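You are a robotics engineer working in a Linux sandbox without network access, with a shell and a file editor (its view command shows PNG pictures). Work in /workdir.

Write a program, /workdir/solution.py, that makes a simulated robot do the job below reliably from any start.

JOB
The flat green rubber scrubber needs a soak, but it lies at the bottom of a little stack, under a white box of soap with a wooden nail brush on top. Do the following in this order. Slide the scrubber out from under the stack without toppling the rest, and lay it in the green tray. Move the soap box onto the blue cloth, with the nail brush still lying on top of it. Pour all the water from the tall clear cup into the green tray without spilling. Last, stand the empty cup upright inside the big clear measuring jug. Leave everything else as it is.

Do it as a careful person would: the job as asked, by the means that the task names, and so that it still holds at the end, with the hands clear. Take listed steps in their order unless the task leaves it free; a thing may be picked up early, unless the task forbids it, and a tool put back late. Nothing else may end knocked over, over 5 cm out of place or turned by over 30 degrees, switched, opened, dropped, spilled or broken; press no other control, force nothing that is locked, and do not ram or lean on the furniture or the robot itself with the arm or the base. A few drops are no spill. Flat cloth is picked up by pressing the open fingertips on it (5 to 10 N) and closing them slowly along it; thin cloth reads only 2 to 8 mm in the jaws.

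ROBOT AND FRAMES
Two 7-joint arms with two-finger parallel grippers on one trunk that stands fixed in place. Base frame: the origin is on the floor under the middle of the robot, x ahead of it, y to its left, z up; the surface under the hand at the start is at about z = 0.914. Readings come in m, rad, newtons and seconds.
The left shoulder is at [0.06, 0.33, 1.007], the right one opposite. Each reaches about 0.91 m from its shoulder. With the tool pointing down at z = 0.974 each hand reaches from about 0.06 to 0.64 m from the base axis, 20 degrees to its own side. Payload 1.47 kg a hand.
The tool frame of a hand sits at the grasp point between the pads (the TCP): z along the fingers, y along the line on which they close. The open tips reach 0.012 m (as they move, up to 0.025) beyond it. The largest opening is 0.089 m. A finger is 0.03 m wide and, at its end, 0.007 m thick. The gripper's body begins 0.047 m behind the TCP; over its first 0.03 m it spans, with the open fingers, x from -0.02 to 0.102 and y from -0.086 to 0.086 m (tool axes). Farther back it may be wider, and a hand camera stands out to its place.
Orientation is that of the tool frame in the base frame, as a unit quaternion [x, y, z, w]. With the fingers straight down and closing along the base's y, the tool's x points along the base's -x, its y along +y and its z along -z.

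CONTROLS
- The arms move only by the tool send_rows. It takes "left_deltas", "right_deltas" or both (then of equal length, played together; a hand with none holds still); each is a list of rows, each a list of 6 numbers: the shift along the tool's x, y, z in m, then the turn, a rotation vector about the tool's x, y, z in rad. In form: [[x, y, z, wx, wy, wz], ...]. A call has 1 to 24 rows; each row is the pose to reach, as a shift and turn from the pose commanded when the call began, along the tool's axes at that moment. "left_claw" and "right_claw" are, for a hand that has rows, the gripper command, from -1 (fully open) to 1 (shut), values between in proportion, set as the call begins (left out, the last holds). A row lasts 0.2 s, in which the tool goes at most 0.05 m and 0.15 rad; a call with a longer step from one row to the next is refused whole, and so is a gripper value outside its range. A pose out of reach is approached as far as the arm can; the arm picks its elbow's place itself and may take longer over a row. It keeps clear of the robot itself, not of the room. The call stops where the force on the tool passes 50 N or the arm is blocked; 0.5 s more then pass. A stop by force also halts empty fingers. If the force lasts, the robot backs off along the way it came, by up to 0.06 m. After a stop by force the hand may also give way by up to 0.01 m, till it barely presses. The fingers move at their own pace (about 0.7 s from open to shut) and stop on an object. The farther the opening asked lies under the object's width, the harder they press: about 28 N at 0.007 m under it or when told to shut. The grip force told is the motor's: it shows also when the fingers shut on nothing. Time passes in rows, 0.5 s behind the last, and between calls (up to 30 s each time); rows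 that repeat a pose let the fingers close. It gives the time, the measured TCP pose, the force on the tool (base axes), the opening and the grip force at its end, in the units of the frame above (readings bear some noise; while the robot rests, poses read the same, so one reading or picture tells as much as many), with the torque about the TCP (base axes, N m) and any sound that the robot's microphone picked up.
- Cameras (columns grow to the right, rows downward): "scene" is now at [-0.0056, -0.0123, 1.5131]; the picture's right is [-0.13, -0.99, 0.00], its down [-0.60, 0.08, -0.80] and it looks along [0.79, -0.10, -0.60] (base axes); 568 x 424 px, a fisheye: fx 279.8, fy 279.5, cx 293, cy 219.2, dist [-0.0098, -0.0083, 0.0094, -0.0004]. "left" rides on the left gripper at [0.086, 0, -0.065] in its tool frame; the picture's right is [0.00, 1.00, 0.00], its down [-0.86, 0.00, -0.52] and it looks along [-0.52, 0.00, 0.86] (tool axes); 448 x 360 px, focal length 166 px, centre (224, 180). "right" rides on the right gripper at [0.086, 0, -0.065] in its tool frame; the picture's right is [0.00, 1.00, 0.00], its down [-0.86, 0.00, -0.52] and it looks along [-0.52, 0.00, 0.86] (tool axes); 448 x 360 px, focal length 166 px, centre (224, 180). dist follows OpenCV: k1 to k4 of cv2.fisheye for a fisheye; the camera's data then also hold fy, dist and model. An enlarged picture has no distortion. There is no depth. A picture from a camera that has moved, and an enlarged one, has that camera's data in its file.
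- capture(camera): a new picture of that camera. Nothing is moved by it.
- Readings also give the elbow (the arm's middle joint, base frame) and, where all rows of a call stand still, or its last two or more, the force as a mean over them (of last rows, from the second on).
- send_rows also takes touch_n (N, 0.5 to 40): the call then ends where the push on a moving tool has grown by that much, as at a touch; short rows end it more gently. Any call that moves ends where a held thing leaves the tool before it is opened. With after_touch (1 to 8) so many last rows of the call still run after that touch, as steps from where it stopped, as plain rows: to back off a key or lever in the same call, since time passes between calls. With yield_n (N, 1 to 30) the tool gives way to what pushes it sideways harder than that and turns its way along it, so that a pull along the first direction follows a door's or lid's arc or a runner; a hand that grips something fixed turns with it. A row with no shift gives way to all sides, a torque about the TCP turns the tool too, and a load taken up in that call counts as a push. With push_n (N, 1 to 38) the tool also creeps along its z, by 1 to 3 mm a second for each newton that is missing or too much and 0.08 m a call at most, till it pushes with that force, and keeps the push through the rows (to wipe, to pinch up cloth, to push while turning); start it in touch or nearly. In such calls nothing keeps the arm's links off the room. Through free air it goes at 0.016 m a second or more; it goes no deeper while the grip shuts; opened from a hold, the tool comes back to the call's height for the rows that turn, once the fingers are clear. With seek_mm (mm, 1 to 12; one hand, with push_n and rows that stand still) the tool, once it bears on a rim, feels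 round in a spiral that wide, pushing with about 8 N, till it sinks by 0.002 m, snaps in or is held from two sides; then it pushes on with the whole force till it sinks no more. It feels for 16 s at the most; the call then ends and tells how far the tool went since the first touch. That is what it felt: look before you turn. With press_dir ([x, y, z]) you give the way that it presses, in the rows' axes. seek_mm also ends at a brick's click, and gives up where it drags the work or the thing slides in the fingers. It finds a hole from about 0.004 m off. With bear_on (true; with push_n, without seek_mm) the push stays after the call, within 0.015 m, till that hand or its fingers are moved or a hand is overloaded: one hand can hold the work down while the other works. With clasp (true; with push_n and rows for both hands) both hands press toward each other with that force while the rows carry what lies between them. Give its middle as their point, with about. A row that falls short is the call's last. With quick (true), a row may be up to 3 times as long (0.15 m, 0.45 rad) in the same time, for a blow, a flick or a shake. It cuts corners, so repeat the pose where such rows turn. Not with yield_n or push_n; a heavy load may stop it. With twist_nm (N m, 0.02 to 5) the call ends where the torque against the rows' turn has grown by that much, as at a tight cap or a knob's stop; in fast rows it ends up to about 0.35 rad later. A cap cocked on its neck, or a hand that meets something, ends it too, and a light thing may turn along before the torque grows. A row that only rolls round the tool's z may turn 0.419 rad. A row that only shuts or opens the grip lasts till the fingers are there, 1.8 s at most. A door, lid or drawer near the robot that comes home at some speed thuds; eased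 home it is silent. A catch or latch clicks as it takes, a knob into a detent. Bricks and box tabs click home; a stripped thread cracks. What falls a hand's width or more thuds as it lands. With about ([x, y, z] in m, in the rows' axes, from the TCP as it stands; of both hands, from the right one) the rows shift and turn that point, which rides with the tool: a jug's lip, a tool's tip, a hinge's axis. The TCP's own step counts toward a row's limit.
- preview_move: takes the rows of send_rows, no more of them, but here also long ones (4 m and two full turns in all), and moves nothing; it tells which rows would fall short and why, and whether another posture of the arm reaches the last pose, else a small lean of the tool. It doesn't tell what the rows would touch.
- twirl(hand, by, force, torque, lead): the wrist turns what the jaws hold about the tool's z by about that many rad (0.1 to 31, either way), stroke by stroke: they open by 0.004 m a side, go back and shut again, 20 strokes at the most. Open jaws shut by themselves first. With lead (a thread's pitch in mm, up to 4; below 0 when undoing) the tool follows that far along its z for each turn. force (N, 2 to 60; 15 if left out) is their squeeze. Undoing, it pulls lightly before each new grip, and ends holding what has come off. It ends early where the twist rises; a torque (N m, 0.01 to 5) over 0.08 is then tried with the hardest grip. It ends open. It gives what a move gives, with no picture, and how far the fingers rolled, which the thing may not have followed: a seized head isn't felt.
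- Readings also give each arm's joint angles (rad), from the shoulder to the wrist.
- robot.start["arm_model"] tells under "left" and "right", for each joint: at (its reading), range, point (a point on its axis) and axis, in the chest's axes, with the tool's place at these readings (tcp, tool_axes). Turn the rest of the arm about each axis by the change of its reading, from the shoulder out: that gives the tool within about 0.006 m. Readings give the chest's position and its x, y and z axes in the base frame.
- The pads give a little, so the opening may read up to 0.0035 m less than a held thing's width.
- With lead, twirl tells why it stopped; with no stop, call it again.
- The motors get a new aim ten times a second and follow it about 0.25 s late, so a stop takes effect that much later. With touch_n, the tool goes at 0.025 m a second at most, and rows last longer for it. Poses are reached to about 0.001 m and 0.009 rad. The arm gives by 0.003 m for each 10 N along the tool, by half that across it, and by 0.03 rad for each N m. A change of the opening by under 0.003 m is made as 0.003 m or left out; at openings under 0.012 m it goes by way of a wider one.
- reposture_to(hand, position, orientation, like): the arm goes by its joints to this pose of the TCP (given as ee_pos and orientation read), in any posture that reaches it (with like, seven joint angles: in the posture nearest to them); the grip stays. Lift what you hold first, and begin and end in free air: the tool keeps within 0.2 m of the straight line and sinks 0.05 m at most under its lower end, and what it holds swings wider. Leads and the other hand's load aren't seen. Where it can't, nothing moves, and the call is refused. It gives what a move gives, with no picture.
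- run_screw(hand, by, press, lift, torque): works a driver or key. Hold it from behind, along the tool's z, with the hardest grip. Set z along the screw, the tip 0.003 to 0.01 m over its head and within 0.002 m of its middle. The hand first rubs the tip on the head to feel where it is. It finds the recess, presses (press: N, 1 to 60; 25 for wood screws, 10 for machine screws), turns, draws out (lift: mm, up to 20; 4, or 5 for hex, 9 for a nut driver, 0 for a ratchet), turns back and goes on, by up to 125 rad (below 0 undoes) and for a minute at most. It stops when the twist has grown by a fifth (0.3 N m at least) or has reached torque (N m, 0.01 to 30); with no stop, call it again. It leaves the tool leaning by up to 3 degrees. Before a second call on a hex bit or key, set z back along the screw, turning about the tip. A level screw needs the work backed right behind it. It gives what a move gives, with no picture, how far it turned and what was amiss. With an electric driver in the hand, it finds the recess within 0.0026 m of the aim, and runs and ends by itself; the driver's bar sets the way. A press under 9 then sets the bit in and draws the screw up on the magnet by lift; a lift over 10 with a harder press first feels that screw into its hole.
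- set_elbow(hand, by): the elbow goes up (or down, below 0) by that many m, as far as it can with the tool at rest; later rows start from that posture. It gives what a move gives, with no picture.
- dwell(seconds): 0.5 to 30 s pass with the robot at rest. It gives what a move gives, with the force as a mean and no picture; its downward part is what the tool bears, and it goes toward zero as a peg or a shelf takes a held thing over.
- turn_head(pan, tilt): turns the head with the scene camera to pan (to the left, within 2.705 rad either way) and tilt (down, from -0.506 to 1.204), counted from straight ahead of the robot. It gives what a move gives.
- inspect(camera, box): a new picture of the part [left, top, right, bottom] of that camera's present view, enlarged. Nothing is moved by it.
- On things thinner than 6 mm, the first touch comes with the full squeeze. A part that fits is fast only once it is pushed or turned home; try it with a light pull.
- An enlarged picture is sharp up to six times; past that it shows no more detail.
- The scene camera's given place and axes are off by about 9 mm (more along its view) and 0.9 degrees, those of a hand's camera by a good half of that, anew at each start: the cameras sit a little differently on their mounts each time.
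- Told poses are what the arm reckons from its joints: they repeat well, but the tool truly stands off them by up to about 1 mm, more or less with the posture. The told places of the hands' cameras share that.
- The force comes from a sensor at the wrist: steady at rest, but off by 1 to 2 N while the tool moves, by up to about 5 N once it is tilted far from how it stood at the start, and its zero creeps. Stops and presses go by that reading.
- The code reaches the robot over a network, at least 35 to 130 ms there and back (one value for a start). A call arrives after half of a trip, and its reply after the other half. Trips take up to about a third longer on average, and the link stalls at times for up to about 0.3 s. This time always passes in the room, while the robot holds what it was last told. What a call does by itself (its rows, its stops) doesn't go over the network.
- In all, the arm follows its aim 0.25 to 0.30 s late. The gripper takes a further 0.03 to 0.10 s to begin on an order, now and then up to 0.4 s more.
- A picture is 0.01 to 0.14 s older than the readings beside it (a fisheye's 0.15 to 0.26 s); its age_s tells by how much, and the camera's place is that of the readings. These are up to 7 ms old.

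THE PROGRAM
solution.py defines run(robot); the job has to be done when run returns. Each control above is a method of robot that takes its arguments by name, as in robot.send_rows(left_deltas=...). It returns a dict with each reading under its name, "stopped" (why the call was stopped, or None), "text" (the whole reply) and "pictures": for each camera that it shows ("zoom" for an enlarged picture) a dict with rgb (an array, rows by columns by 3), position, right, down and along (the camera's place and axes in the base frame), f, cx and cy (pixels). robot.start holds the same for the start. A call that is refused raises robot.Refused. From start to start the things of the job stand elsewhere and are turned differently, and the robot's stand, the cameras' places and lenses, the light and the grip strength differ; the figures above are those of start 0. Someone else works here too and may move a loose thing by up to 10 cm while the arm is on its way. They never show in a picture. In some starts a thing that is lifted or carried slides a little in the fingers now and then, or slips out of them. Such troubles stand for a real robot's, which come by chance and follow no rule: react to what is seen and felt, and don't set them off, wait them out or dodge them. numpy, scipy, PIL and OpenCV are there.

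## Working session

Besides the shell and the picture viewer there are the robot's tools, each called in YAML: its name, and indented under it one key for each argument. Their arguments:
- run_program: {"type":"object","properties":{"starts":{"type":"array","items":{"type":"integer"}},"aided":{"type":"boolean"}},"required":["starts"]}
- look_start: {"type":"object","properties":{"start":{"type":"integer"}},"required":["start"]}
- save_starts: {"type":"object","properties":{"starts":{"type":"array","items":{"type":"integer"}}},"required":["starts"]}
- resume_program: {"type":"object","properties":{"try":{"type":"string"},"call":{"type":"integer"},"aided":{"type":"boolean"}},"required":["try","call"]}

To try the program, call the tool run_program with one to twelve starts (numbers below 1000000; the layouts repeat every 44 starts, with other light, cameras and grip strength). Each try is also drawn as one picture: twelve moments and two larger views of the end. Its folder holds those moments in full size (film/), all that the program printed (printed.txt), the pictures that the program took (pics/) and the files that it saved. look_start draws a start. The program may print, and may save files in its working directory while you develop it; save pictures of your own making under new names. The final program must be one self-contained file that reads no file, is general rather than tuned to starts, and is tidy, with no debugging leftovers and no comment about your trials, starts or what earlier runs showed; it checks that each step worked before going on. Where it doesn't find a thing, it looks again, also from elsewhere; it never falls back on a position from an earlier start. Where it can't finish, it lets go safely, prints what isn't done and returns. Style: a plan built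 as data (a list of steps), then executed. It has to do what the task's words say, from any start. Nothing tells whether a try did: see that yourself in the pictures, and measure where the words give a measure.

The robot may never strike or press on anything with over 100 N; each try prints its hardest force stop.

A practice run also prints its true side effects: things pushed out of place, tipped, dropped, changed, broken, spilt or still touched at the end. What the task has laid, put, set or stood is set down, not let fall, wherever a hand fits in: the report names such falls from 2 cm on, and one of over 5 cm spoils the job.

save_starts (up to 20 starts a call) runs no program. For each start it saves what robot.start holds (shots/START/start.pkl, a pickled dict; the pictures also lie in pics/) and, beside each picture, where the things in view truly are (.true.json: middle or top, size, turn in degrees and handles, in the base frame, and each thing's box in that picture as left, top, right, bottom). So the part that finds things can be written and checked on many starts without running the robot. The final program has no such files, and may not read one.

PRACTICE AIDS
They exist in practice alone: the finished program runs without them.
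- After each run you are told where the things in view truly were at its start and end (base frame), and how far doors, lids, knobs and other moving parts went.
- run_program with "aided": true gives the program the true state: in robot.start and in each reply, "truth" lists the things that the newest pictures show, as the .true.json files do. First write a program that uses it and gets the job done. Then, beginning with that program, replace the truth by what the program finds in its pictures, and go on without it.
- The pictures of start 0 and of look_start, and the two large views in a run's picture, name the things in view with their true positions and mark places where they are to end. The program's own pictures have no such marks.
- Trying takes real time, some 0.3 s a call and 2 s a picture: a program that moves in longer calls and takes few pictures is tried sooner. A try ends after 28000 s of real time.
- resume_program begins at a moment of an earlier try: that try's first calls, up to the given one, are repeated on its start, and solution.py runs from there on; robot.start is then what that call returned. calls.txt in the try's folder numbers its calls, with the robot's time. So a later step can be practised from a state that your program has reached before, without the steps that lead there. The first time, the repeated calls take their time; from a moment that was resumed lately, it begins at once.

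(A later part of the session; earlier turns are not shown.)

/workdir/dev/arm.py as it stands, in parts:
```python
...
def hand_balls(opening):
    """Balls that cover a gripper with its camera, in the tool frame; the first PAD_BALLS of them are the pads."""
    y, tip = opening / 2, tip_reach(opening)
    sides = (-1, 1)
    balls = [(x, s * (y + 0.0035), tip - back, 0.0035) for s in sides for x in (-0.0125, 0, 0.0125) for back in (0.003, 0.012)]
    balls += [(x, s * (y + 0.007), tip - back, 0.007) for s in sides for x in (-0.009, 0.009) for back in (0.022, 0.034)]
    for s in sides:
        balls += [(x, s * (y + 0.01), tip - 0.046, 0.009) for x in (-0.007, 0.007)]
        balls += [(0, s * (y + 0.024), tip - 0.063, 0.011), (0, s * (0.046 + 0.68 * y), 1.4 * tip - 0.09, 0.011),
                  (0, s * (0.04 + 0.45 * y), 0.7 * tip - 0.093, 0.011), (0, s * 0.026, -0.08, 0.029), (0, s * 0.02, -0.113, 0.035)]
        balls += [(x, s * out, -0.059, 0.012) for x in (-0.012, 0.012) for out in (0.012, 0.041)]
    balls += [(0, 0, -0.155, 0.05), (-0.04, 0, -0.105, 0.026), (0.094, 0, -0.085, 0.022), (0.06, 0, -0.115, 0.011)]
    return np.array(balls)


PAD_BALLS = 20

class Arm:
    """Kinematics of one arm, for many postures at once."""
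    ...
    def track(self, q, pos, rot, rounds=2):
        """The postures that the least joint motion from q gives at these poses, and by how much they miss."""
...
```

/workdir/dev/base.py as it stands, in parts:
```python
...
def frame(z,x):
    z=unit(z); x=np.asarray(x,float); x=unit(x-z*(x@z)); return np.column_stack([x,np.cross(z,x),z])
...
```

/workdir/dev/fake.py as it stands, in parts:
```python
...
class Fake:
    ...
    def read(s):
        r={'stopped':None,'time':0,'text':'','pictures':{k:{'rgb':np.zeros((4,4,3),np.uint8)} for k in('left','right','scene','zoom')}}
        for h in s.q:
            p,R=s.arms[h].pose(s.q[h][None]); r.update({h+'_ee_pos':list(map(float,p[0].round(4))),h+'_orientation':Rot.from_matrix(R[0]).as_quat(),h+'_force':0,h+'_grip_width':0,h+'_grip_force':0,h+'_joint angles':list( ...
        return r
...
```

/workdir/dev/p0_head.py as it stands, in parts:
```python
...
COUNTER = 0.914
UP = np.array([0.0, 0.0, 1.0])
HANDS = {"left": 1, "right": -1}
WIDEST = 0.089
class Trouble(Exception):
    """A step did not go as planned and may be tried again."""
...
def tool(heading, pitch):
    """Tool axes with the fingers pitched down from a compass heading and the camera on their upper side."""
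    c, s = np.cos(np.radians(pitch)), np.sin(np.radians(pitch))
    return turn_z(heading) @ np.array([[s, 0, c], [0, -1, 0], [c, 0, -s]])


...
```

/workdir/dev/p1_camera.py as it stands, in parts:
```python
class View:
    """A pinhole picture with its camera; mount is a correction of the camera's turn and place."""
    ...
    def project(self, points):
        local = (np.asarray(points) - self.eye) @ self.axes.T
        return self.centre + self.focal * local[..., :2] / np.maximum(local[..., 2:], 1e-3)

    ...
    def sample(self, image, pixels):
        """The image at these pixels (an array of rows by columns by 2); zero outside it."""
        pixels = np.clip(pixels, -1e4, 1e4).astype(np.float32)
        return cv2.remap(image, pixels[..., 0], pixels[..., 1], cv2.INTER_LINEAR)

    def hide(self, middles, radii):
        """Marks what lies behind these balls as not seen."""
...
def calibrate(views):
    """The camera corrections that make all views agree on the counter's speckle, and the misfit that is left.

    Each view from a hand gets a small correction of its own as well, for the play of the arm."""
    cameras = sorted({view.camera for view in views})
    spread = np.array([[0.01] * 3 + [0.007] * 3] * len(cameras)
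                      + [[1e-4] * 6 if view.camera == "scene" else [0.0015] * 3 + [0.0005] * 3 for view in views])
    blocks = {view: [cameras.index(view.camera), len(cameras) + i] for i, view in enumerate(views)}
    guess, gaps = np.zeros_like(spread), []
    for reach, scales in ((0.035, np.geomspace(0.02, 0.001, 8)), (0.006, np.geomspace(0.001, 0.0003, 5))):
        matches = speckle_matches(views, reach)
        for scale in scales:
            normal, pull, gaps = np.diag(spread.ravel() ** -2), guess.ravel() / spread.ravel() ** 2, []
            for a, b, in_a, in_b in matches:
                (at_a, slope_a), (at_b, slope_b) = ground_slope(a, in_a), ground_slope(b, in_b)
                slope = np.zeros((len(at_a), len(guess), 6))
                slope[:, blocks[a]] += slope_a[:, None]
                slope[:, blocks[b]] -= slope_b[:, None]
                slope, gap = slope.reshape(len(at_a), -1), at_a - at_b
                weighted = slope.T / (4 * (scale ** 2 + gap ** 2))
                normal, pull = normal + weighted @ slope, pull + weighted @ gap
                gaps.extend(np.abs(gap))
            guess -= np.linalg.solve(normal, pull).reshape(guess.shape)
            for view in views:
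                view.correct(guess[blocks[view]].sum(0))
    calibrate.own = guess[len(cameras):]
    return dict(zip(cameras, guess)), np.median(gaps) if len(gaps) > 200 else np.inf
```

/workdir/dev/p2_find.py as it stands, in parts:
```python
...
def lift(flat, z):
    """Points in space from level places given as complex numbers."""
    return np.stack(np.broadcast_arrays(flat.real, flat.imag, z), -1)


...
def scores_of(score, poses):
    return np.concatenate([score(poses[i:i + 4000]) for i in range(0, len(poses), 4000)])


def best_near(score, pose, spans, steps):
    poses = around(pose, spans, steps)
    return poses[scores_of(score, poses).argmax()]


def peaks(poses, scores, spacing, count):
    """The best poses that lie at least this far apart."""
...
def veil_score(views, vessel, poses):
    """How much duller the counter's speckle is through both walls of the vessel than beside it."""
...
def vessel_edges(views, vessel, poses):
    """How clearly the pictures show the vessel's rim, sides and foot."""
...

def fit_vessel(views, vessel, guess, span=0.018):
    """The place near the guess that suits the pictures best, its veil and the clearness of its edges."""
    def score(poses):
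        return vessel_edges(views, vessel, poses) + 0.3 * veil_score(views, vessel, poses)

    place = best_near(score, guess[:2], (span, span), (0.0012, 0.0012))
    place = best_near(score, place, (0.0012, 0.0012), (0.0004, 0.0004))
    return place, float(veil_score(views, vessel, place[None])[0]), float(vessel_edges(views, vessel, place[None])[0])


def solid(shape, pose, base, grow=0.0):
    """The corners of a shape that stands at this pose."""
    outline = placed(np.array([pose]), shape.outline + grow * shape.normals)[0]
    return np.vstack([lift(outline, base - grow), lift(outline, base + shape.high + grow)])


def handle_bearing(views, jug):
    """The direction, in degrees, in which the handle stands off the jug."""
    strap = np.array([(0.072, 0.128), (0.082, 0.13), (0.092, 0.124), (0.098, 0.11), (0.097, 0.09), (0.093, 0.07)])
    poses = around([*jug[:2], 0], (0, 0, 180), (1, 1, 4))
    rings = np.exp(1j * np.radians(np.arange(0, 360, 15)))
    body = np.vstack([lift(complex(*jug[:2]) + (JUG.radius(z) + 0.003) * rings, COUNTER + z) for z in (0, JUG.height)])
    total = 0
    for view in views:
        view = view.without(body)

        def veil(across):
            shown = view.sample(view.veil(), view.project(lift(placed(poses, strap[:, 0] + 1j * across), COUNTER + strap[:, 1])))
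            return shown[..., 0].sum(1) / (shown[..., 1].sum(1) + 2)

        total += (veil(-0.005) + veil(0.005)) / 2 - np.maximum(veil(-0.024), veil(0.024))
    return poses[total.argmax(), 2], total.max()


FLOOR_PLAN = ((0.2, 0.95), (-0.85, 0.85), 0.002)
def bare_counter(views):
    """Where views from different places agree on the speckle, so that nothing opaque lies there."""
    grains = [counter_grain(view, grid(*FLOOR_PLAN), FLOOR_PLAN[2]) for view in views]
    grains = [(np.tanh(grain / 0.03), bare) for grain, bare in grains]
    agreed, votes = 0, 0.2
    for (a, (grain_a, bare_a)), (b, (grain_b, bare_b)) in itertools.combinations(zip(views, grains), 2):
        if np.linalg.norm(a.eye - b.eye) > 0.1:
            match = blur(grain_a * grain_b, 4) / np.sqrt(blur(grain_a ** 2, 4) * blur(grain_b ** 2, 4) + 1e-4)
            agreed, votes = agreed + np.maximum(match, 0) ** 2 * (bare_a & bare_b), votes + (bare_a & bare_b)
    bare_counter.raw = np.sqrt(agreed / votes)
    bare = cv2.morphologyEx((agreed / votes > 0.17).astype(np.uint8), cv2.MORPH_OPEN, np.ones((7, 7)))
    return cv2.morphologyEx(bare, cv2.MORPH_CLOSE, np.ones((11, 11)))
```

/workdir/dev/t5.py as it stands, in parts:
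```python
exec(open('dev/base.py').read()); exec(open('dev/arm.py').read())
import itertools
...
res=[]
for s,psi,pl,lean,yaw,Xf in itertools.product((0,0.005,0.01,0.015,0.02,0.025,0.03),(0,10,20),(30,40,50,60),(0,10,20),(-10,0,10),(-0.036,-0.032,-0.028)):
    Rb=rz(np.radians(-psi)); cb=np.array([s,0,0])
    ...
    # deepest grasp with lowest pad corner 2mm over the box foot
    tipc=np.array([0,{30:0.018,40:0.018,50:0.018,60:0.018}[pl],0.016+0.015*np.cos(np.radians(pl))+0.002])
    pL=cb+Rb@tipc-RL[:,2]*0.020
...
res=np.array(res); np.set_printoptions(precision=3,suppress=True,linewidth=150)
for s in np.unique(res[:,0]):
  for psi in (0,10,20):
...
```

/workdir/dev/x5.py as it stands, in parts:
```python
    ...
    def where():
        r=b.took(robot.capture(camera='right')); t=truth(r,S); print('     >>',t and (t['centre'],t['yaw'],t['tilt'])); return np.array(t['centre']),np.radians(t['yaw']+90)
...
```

View /workdir/tmp/m1.png

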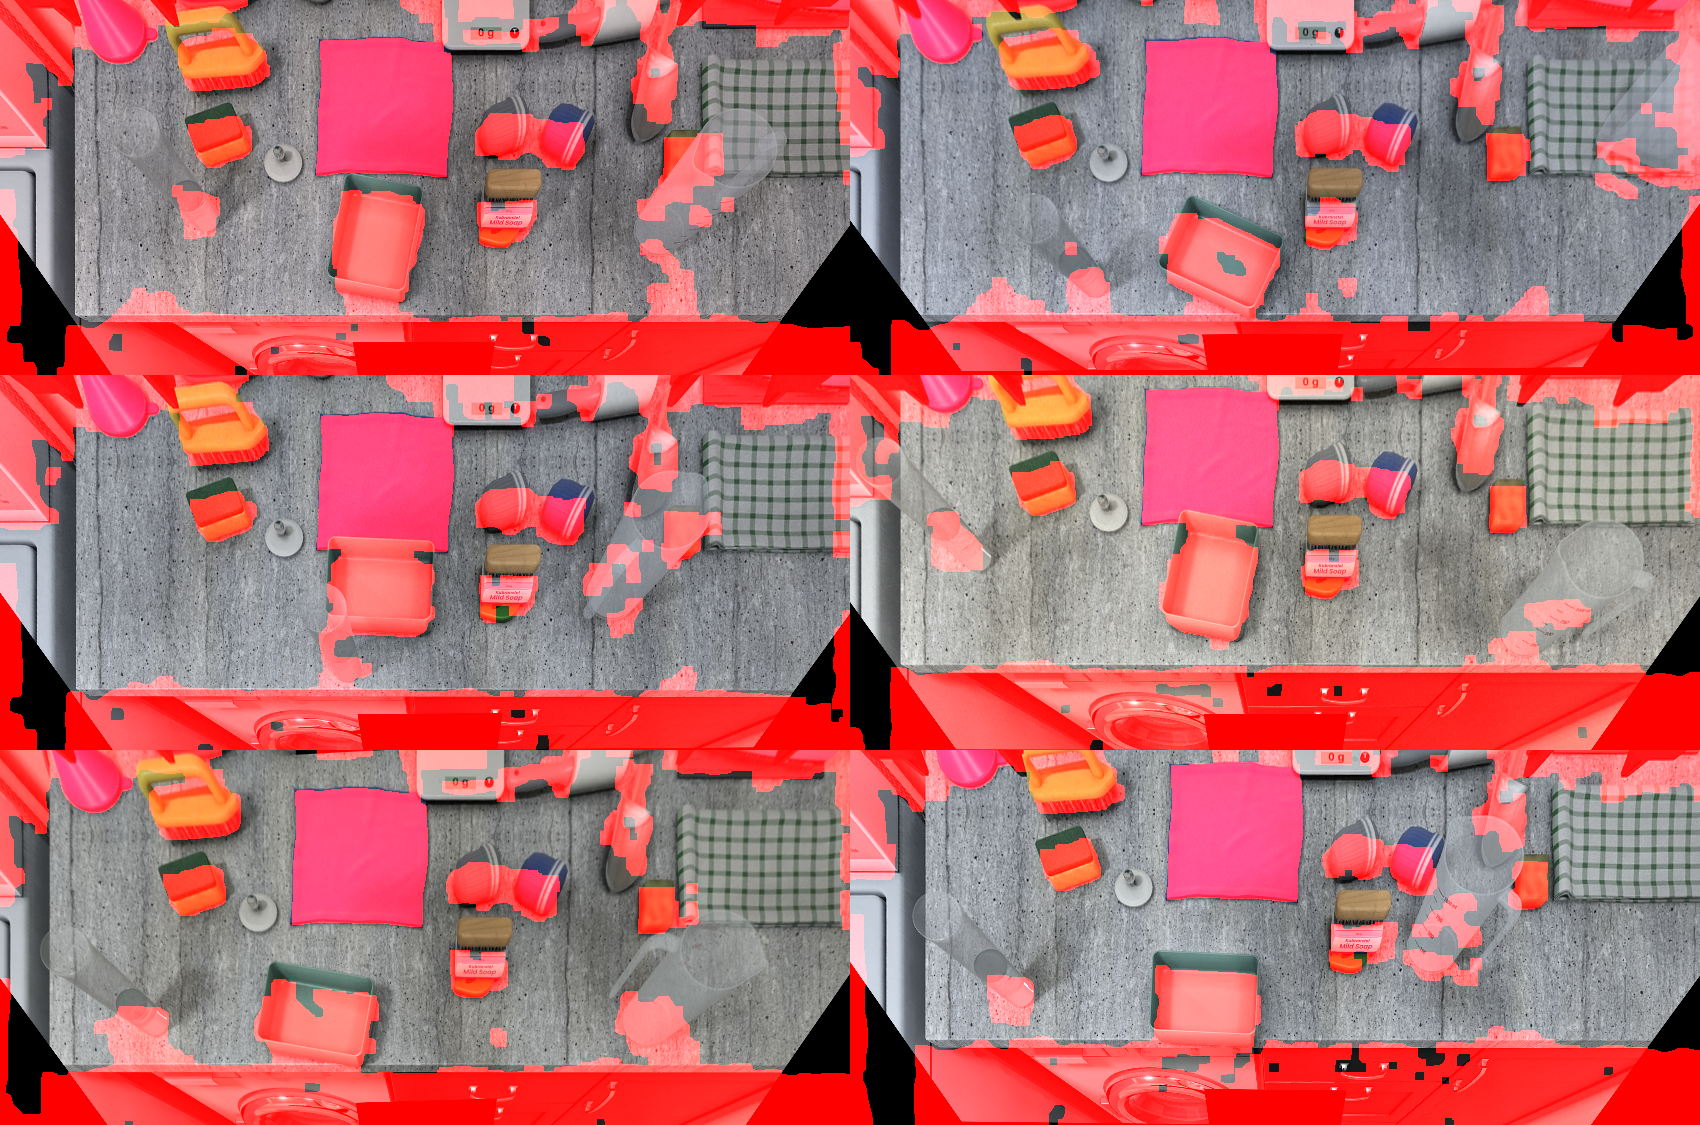

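```bash
cd /workdir; python3 - <<'E'
s=open('dev/t5.py').read()
s=s.replace("(0,0.005,0.01,0.015,0.02,0.025,0.03),(0,10,20),(30,40,50,60),(0,10,20),(-10,0,10),(-0.036,-0.032,-0.028)","(0.01,0.015,0.02,0.025),(0,10,20),(35,40,45,50),(0,5,10),(-5,0,5,10),(-0.030,-0.026,-0.022)")
s=s.replace("{30:0.018,40:0.018,50:0.018,60:0.018}[pl]","0.018")
s=s[:s.index("for s in np.unique")]+'''print('s psi pl lean yaw Xf hands box brushL lowL lowR')
for s in np.unique(res[:,0]):
  for psi in (0,10,20):
   for Xf in (-0.03,-0.022):
    r=res[(res[:,0]==s)&(res[:,1]==psi)&(res[:,7]>0.003)&(res[:,5]==Xf)&(res[:,3]<=5)&(res[:,2]>=40)&(res[:,4]<=5)]
    if len(r): print(r[np.argsort(-r[:,6])[0]])
'''
open('dev/t6.py','w').write(s)
E
python3 dev/t6.py
```

```text
s psi pl lean yaw Xf hands box brushL lowL lowR
[ 0.01   0.    50.     5.     0.    -0.03  -0.013  0.009  0.007  0.049  0.039]
[ 0.015  0.    40.     5.     5.    -0.03  -0.01   0.013  0.013  0.045  0.039]
[ 0.015  0.    50.     5.     0.    -0.022 -0.012  0.006  0.007  0.049  0.039]
[ 0.015 10.    40.     5.     5.    -0.03   0.008  0.005  0.013  0.045  0.039]
[ 0.02   0.    40.     5.     5.    -0.03  -0.006  0.018  0.013  0.045  0.039]
[ 0.02   0.    40.     5.     5.    -0.022 -0.012  0.01   0.013  0.045  0.039]
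[ 0.02  10.    40.     5.     5.    -0.03   0.012  0.01   0.013  0.045  0.039]
[ 0.02  10.    40.     5.     0.    -0.022 -0.003  0.003  0.013  0.045  0.039]
[ 0.02  20.    40.     5.     5.    -0.03   0.023  0.005  0.013  0.045  0.039]
[ 0.025  0.    40.     5.     5.    -0.03  -0.001  0.023  0.013  0.045  0.039]
[ 0.025  0.    40.     5.     5.    -0.022 -0.009  0.015  0.013  0.045  0.039]
[ 0.025 10.    40.     5.     5.    -0.03   0.016  0.015  0.013  0.045  0.039]
[ 0.025 10.    40.     5.     5.    -0.022  0.01   0.007  0.013  0.045  0.039]
[ 0.025 20.    40.     5.     5.    -0.03   0.027  0.01   0.013  0.045  0.039]
```

```bash
cd /workdir; grep -h STOP runs/00*/printed.txt | sort | uniq -c | cut -c1-400; head -c 1200 runs/008_start0/calls.txt; grep -h -i "preview" -A3 runs/00*/printed.txt | head -20 | cut -c1-500
```

```text
      1 STOP stopped in row 3 (left hand): the force on the tool changed by as much as was asked; the commanded pose now lies on the row's line, as far along as the tool got
      1 STOP stopped in row 4 (right hand): the force on the tool passed its limit at 50 N (the readings are from after the stop) (hand on the other arm); the commanded pose is now the measured one
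      1 STOP stopped in row 4 (right hand): the force on the tool passed its limit at 50 N (the readings are from after the stop); the commanded pose is now the measured one
      1 STOP stopped in row 6 (left hand): the force on the tool changed by as much as was asked; the commanded pose now lies on the row's line, as far along as the tool got
      2 STOP stopped in row 6 (right hand): the force on the tool changed by as much as was asked; the commanded pose now lies on the row's line, as far along as the tool got
      1 STOP stopped in row 7 (right hand): the force on the tool passed its limit at 50 N (the readings are from after the stop); the commanded pose is now the measured one
      1 STOP stopped in row 8 (right hand): the force on the tool changed by as much as was asked; the commanded pose now lies on the row's line, as far along as the tool got
1 3.6 s reposture_to
2 7.3 s reposture_to
3 8.6 s turn_head
4 12.0 s send_rows
5 13.2 s send_rows
6 16.3 s send_rows
7 16.4 s inspect
8 17.7 s send_rows
9 19.0 s send_rows
10 20.6 s dwell
11 22.0 s send_rows
12 22.1 s capture
13 26.1 s send_rows
14 26.2 s capture
15 27.9 s send_rows
16 30.0 s send_rows
17 31.0 s send_rows
18 31.1 s capture
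19 33.0 s send_rows
20 33.0 s capture
21 35.5 s send_rows
22 36.9 s turn_head
23 38.7 s send_rows
24 38.8 s capture
25 40.1 s send_rows
26 40.2 s capture
27 41.9 s send_rows
28 42.0 s capture
29 43.2 s send_rows
30 45.0 s dwell
31 45.1 s capture
32 47.1 s send_rows
33 49.7 s dwell
34 53.8 s send_rows
35 56.4 s dwell
36 56.4 s capture
37 59.3 s send_rows
38 59.4 s inspect
39 59.5 s capture
40 61.4 s send_rows
41 61.5 s inspect
42 61.6 s capture
43 63.1 s send_rows
44 63.2 s inspect
45 63.3 s capture
46 64.7 s send_rows
47 64.8 s inspect
48 65.0 s capture
49 66.4 s send_rows
50 66.5 s inspect
51 66.7 s capture
52 69.0 s send_rows
53 69.0 s inspect
54 69.2 s capture
55 71.6 s send_rows
56 71.7 s inspect
57 71.8 s capture
58 74.4 s dwell
59 79.1 s send_rows
60 81.7 s dwell
61 81.8 s capture
62 81.9 s inspect
63 83.8 s send_rows
64 85.1 s send_rows
65
```

```bash
cd /workdir; python3 - <<'E'
s=open('dev/arm.py').read()
s=s.replace('''    for s in sides:
        balls += [(x, s * (y + 0.01), tip - 0.046, 0.009) for x in (-0.007, 0.007)]
''','''    balls += [(x, s * (y + 0.01), tip - 0.046, 0.009) for s in sides for x in (-0.007, 0.007)]
    for s in sides:
''').replace('the first PAD_BALLS of them are the pads','the fingers come first').replace('PAD_BALLS = 20','FINGER_BALLS, SEEN_BALLS, HAND_BALLS = 24, 42, 46')
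s+='''
    def glide(self, q, pos, rot, step=0.025):
        """Yields the postures on the straight way from the postures q to these poses, and by how much they miss."""
        start, start_rot = self.pose(q)
        turn = Rot.from_matrix(rot @ start_rot.transpose(0, 2, 1)).as_rotvec()
        count = int(max(np.linalg.norm(pos - start, axis=1).max(), np.linalg.norm(turn, axis=1).max() / 6) / step) + 1
        for part in np.arange(1, count + 1) / count:
            q, miss = self.track(q, start + part * (pos - start), Rot.from_rotvec(part * turn).as_matrix() @ start_rot)
            yield q, miss

    def reach(self, q, pos, rot):
        for q, _ in self.glide(q, pos, rot, 0.04):
            pass
        return self.track(q, pos, rot, 4)[0]

    def swivels(self, q, angles):
        """Postures with the tool where q has it and the elbow swung to the sides."""
        pos, rot = self.pose(q[None])
        postures = np.tile(q, (len(angles), 1))
        for _ in range(20):
            postures[:, 0] += np.array(angles) / 10
            postures = self.track(postures, pos, rot)[0]
        return postures


'''
open('dev/p3_arm.py','w').write(s)
s=open('dev/p2_find.py').read()
s=s.replace("    bare_counter.raw = np.sqrt(agreed / votes)\n","")
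a=s.index('def fit_vessel'); b=s.index('def solid')
s=s[:a]+'''def fit_vessel(views, vessel, guess, span=0.018):
    """The place near the guess that suits the pictures best, and how well (about 0.6 and more where it stands)."""
    axis = lift(np.full((1, 5), complex(*guess[:2])), COUNTER + np.linspace(0, vessel.height, 5))
    views = [view for view in views if view.sample(view.free, view.project(axis)).mean() > 0.5]
    if not views:
        return np.array([*guess[:2], 0]), 0.0

    def score(poses):
        return vessel_edges(views, vessel, poses) + 0.3 * veil_score(views, vessel, poses)

    pose = best_near(score, [*guess[:2], 0], (span, span, 0), (0.0012, 0.0012, 1))
    pose = best_near(score, pose, (0.0012, 0.0012, 0), (0.0004, 0.0004, 1))
    return pose, float(vessel_edges(views, vessel, pose[None])[0] + veil_score(views, vessel, pose[None])[0]) / 2


def search_vessel(views, vessel, places):
    """Fits the vessel at the places where the speckle is dullest."""
    scores = scores_of(lambda poses: veil_score(views, vessel, poses), places)
    return max((fit_vessel(views, vessel, guess) for guess in peaks(places, scores, 0.04, 4)), key=lambda fit: fit[1])


'''+s[b:]
s=s.replace("    return poses[total.argmax(), 2], total.max()","    return poses[total.argmax(), 2]")
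open('dev/p2_find.py','w').write(s)
s=open('dev/p1_camera.py').read().replace("    calibrate.own = guess[len(cameras):]\n",""); open('dev/p1_camera.py','w').write(s)
E
cat > dev/p4_rig.py <<'E'
HIGH = COUNTER + 0.26
HEAD = {"pan": 0.0, "tilt": 0.85}
HAND_CAMERA = np.array([0.086, 0, -0.065])


def home(hand):
    return np.array([0.45, 0.3 * HANDS[hand], 1.22]), tool(0, 60)


def between(start, end, parts):
    turn = Rot.from_matrix(end[1] @ start[1].T).as_rotvec()
    return [(start[0] + part * (end[0] - start[0]), Rot.from_rotvec(part * turn).as_matrix() @ start[1]) for part in parts]


def row_count(start, end, pace):
    """The rows that a move needs at this pace, in metres a row; a turn may go three times as fast, in radians."""
    angle = Rot.from_matrix(end[1] @ start[1].T).magnitude()
    return int(max(np.linalg.norm(end[0] - start[0]), angle / 3) / pace) + 1


class Rig:
    """The robot's controls in terms of the base frame."""

    def __init__(self, robot):
        self.robot = robot
        self.readings = dict(robot.start)
        self.arms = {hand: Arm(robot.start["arm_model"][hand], np.array(robot.start["chest position"])) for hand in HANDS}
        self.aims = {hand: self.pose(hand) for hand in HANDS}
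        self.mounts = {camera: np.zeros(6) for camera in ("scene", *HANDS)}
        self.rested = False
        self.head_picture = None
        self.homes = {}
        for hand, arm in self.arms.items():
            pos, rot = home(hand)
            self.homes[hand] = arm.reach(np.array([[0, -0.62, 0, 2.07, 0, 1.18, 0]]), pos[None], rot[None])[0]

    def call(self, control, **arguments):
        try:
            reply = getattr(self.robot, control)(**arguments)
        except self.robot.Refused as refusal:
            raise Trouble(f"{control} was refused: {refusal}") from None
        self.readings.update(reply)
        self.rested = control in ("dwell", "capture", "inspect")
        return reply

    def pose(self, hand):
        return np.array(self.readings[f"{hand}_ee_pos"]), Rot.from_quat(self.readings[f"{hand}_orientation"]).as_matrix()

    def joints(self, hand):
        return np.array(self.readings[f"{hand}_joint angles"])

    def width(self, hand):
        return self.readings[f"{hand}_grip_width"]

    def balls(self, hand):
        middles, radii = self.arms[hand].balls(self.joints(hand)[None], self.width(hand))
        return middles[0], radii

    def weight(self, hand):
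        return -self.call("dwell", seconds=1.0)[f"{hand}_force"][2]

    def follow(self, hand, poses, touch=None):
        """Plays the poses as rows. Tells whether a touch ended them; any other stop is a trouble."""
        for first in range(0, len(poses), 24):
            (origin, axes), part = self.aims[hand], poses[first:first + 24]
            rows = [np.r_[(pos - origin) @ axes, Rot.from_matrix(axes.T @ rot).as_rotvec()].tolist() for pos, rot in part]
            stopped = self.call("send_rows", **{f"{hand}_deltas": rows}, **({"touch_n": touch} if touch else {}))["stopped"]
            arrived = not stopped and np.linalg.norm(self.pose(hand)[0] - part[-1][0]) < 0.008
            self.aims[hand] = part[-1] if arrived else self.pose(hand)
            if touch and stopped and "as much as was asked" in stopped:
                return True
            if not arrived:
                raise Trouble(stopped or f"the {hand} hand fell short")
        return False

    def move(self, hand, pos, rot, pace=0.045, guard=None):
        """A straight move that starts and ends softly; with a guard it must not meet a push of that size."""
        start, end = self.aims[hand], (np.asarray(pos), rot)
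        count = int(1.6 * row_count(start, end, pace)) + 1
        count = min(count, max(24, int(1.6 * row_count(start, end, 0.047)) + 1))
        if self.follow(hand, between(start, end, (1 - np.cos(np.pi * np.arange(1, count + 1) / count)) / 2), guard):
            raise Trouble(f"the {hand} hand met something")

    def sweep(self, hand, stops):
        """Goes through poses without halting; each stop is a position, axes and a pace."""
        poses = [self.aims[hand]]
        for pos, rot, pace in stops:
            count = row_count(poses[-1], (pos, rot), pace)
            poses += between(poses[-1], (pos, rot), np.arange(1, count + 1) / count)
        self.follow(hand, poses[1:])

    def lower(self, hand, depth):
        """Goes down slowly until what is held touches; tells how far it went, or None if nothing was there."""
        pos, rot = self.aims[hand]
        count = int(depth / 0.0015) + 1
        if self.follow(hand, [(pos - UP * depth * i / count, rot) for i in range(1, count + 1)], touch=2.5):
            return pos[2] - self.pose(hand)[0][2]
        return None

    def grip(self, hand, opening):
        claw = float(np.clip(1 - 2 * opening / WIDEST, -1, 1))
        self.call("send_rows", **{f"{hand}_deltas": [[0.0] * 6], f"{hand}_claw": claw})
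        self.call("dwell", seconds=0.5)
        return self.width(hand)

    def swing(self, hand, pos, rot, posture):
        """Goes by the joints to a pose in free air."""
        stopped = self.call("reposture_to", hand=hand, position=[float(v) for v in pos],
                            orientation=Rot.from_matrix(rot).as_quat().tolist(), like=posture.tolist())["stopped"]
        self.aims[hand] = self.pose(hand) if stopped else (np.asarray(pos), rot)
        if stopped:
            raise Trouble(stopped)

    def go_home(self, hand):
        if np.abs(self.joints(hand) - self.homes[hand]).max() > 0.1:
            self.swing(hand, *home(hand), self.homes[hand])

    def face_counter(self):
        self.call("turn_head", **HEAD)
        self.call("dwell", seconds=0.5)
        self.head_picture = self.call("capture", camera="scene")["pictures"]["scene"]

    def look(self, camera, point=None, radius=0.2):
        """A view from a camera: the whole of a hand's picture, or the part within a radius of a point, enlarged."""
        if not self.rested:
            self.call("dwell", seconds=0.5)
        if point is None:
            picture = self.call("capture", camera=camera)["pictures"][camera]
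        else:
            picture = self.call("inspect", camera=camera, box=self.box_around(camera, point, radius))["pictures"]["zoom"]
        view = View(camera, picture, self.mounts[camera])
        for hand in HANDS:
            middles, radii = self.balls(hand)
            view.hide(*((middles[:SEEN_BALLS], radii[:SEEN_BALLS]) if hand == camera else (middles, radii + 0.005)))
        return view

    def box_around(self, camera, point, radius):
        picture = self.head_picture if camera == "scene" else self.robot.start["pictures"][camera]
        size = np.array(np.shape(picture["rgb"])[1::-1])
        eye, axes = np.array(picture["position"]), np.array([picture[axis] for axis in ("right", "down", "along")])
        if camera != "scene":
            then = Rot.from_quat(self.robot.start[f"{camera}_orientation"]).as_matrix()
            pos, rot = self.pose(camera)
            eye, axes = pos + rot @ HAND_CAMERA, axes @ then @ rot.T
        local = Rot.from_rotvec(self.mounts[camera][:3]).apply(axes @ (point - eye) - self.mounts[camera][3:])
        if picture.get("model") == "fisheye":
            off_axis = np.linalg.norm(local[:2]) + 1e-9
            slope, half = local[:2] / off_axis * np.arctan2(off_axis, local[2]), radius / np.linalg.norm(local) * np.ones(2)
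        else:
            slope, half = local[:2] / max(local[2], 0.02), radius / max(local[2], 0.02) * size / size[1]
        half = np.clip(half * picture["f"], size / 12, size / 2)
        middle = np.clip([picture["cx"], picture["cy"]] + picture["f"] * slope, half, size - half)
        return [int(round(v)) for v in (*(middle - half), *(middle + half))]


def over(level, points, top):
    """The distance to an upright body from the level distance to its outline."""
    above = points[..., 2] - top
    return np.hypot(np.maximum(level, 0), np.maximum(above, 0)) + np.minimum(np.maximum(level, above), 0)


@dataclass(frozen=True)
class Block:
    """An upright body with a rounded rectangle for an outline; a hollow one is only a wall."""
    pose: np.ndarray
    length: float
    width: float
    top: float
    corner: float = 0.0
    hollow: bool = False
    wanted: float = 0.02
    soft: bool = False

    def level(self, points):
        local = (points[..., 0] + 1j * points[..., 1] - complex(*self.pose[:2])) * np.exp(-1j * np.radians(self.pose[2]))
        x, y = np.abs(local.real) - self.width / 2 + self.corner, np.abs(local.imag) - self.length / 2 + self.corner
        return np.hypot(np.maximum(x, 0), np.maximum(y, 0)) + np.minimum(np.maximum(x, y), 0) - self.corner

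    def distance(self, points):
        level = self.level(points)
        return over(np.abs(level + 0.001) - 0.001 if self.hollow else level, points, self.top)


@dataclass(frozen=True)
class Balls:
    """A body covered by balls."""
    middles: np.ndarray
    radii: np.ndarray
    wanted: float = 0.03
    soft: bool = False

    def distance(self, points):
        gaps = cdist(points.reshape(-1, 3), self.middles) - self.radii
        return gaps.min(1).reshape(points.shape[:-1])


@dataclass(frozen=True)
class Clutter:
    """The low things about the counter that are no part of the job, as a map of level distances to them."""
    gaps: np.ndarray
    wanted: float = 0.015
    soft: bool = True

    def level(self, points):
        cells = ((points[..., :2] - [FLOOR_PLAN[0][0], FLOOR_PLAN[1][0]]) / FLOOR_PLAN[2]).astype(int)
        cells = np.clip(cells, 0, np.array(self.gaps.shape) - 1)
        return self.gaps[cells[..., 0], cells[..., 1]]

    def distance(self, points):
        return over(self.level(points), points, COUNTER + 0.06)


class Room:
    """The counter, the walls beside and behind it, and the robot's mast and head."""
    wanted, soft = 0.025, False

    @staticmethod
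    def distance(points):
        x, y, z = np.moveaxis(points, -1, 0)
        counter = np.hypot(np.maximum(0.22 - x, 0), np.maximum(z - COUNTER, 0)) + np.minimum(z - COUNTER, 0) * (x > 0.22)
        mast = np.hypot(x + 0.03, y) - np.where(z > 1.4, 0.11, 0.06)
        return np.minimum.reduce([counter, mast, 0.93 - x, y + 0.79])


@dataclass(frozen=True)
class Leg:
    """The end of a straight move. The load is points in the tool frame; it and the fingers may touch the bodies named."""
    pos: np.ndarray
    rot: np.ndarray
    opening: float = WIDEST
    load: np.ndarray = field(default_factory=lambda: np.zeros((0, 3)))
    touching: tuple = ()


class Planner:
    """Rehearses routes on a model of the arm and picks the one that keeps best clear of everything."""

    def __init__(self, rig):
        self.rig = rig
        self.seeds = {hand: arm.swivels(rig.homes[hand], (0, 0.3, -0.3, 0.65, -0.65)) for hand, arm in rig.arms.items()}

    def choose(self, hand, route_for, options, bodies, swing=False):
        """The best of the options, which map the arguments of route_for to a cost, and the posture to swing to first."""
        arm, now = self.rig.arms[hand], self.rig.joints(hand)
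        other = next(name for name in HANDS if name != hand)
        bodies = {"room": Room, "other arm": Balls(*self.rig.balls(other)), **bodies}
        seeds = self.seeds[hand] if swing else now[None]
        keys = [key for key in options for _ in seeds]
        routes = [route for route in (route_for(*key) for key in options) for _ in seeds]
        first = np.tile(seeds, (len(options), 1))
        least = {name: np.full(len(keys), np.inf) for name in (*bodies, "range", "stretch", "reach", "pace")}
        if swing:
            first = arm.reach(first, np.array([route[0].pos for route in routes]), np.array([route[0].rot for route in routes]))
            for part in np.linspace(0.2, 0.8, 4):
                self.measure(arm, now + part * (first - now), [route[0] for route in routes], bodies, least, np.arange(len(keys)))
        q, alive = first, np.arange(len(keys))
        for index in range(len(routes[0])):
            legs, before = [routes[i][index] for i in alive], q
            for q, miss in arm.glide(q, np.array([leg.pos for leg in legs]), np.array([leg.rot for leg in legs])):
                self.measure(arm, q, legs, bodies, least, alive)
                for name, value in (("reach", 0.002 - miss), ("pace", 0.5 - np.abs(q - before).max(1)), ("stretch", q[:, 3] - 0.55),
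                                    ("range", np.minimum(q - arm.low, arm.high - q).min(1) - 0.06)):
                    least[name][alive] = np.minimum(least[name][alive], value)
                before = q
            going = np.all([least[name][alive] > 0 for name in least if name not in bodies or not bodies[name].soft], 0)
            q, alive = q[going], alive[going]
            self.last = least, keys
            if not len(alive):
                raise Trouble(f"no clear way for the {hand} hand")
        wanted = {"range": 0.3, "stretch": 0.4, "pace": 0.25, **{name: body.wanted for name, body in bodies.items()}}
        costs = sum(np.maximum(1 - least[name][alive] / room, 0) ** 2 for name, room in wanted.items())
        costs = costs + [options[keys[i]] for i in alive] + 0.02 * np.abs(first[alive] - self.rig.homes[hand]).sum(1)
        best = alive[costs.argmin()]
        self.last = least, keys, best, costs.min(), len(alive), q[costs.argmin()]
        return keys[best], first[best]

    @staticmethod
    def measure(arm, q, legs, bodies, least, which):
        """Lowers the least clearances by those of these postures."""
        middles, radii = arm.balls(q, legs[0].opening)
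        pos, rot = arm.pose(q)
        loads = np.einsum("nab,nkb->nka", rot, np.array([leg.load for leg in legs])) + pos[:, None]
        points = np.concatenate([loads, middles], 1)
        radii = np.r_[np.zeros(loads.shape[1]), radii + 0.008 * (np.arange(len(radii)) >= HAND_BALLS)]
        for name, body in bodies.items():
            skip = loads.shape[1] + FINGER_BALLS if name in legs[0].touching else 0
            least[name][which] = np.minimum(least[name][which], (body.distance(points[:, skip:]) - radii[skip:]).min(1))


E
sed -i 's/^from scipy.optimize import.*/from scipy.spatial.distance import cdist/' dev/p0_head.py
```

```text
(no output)
```

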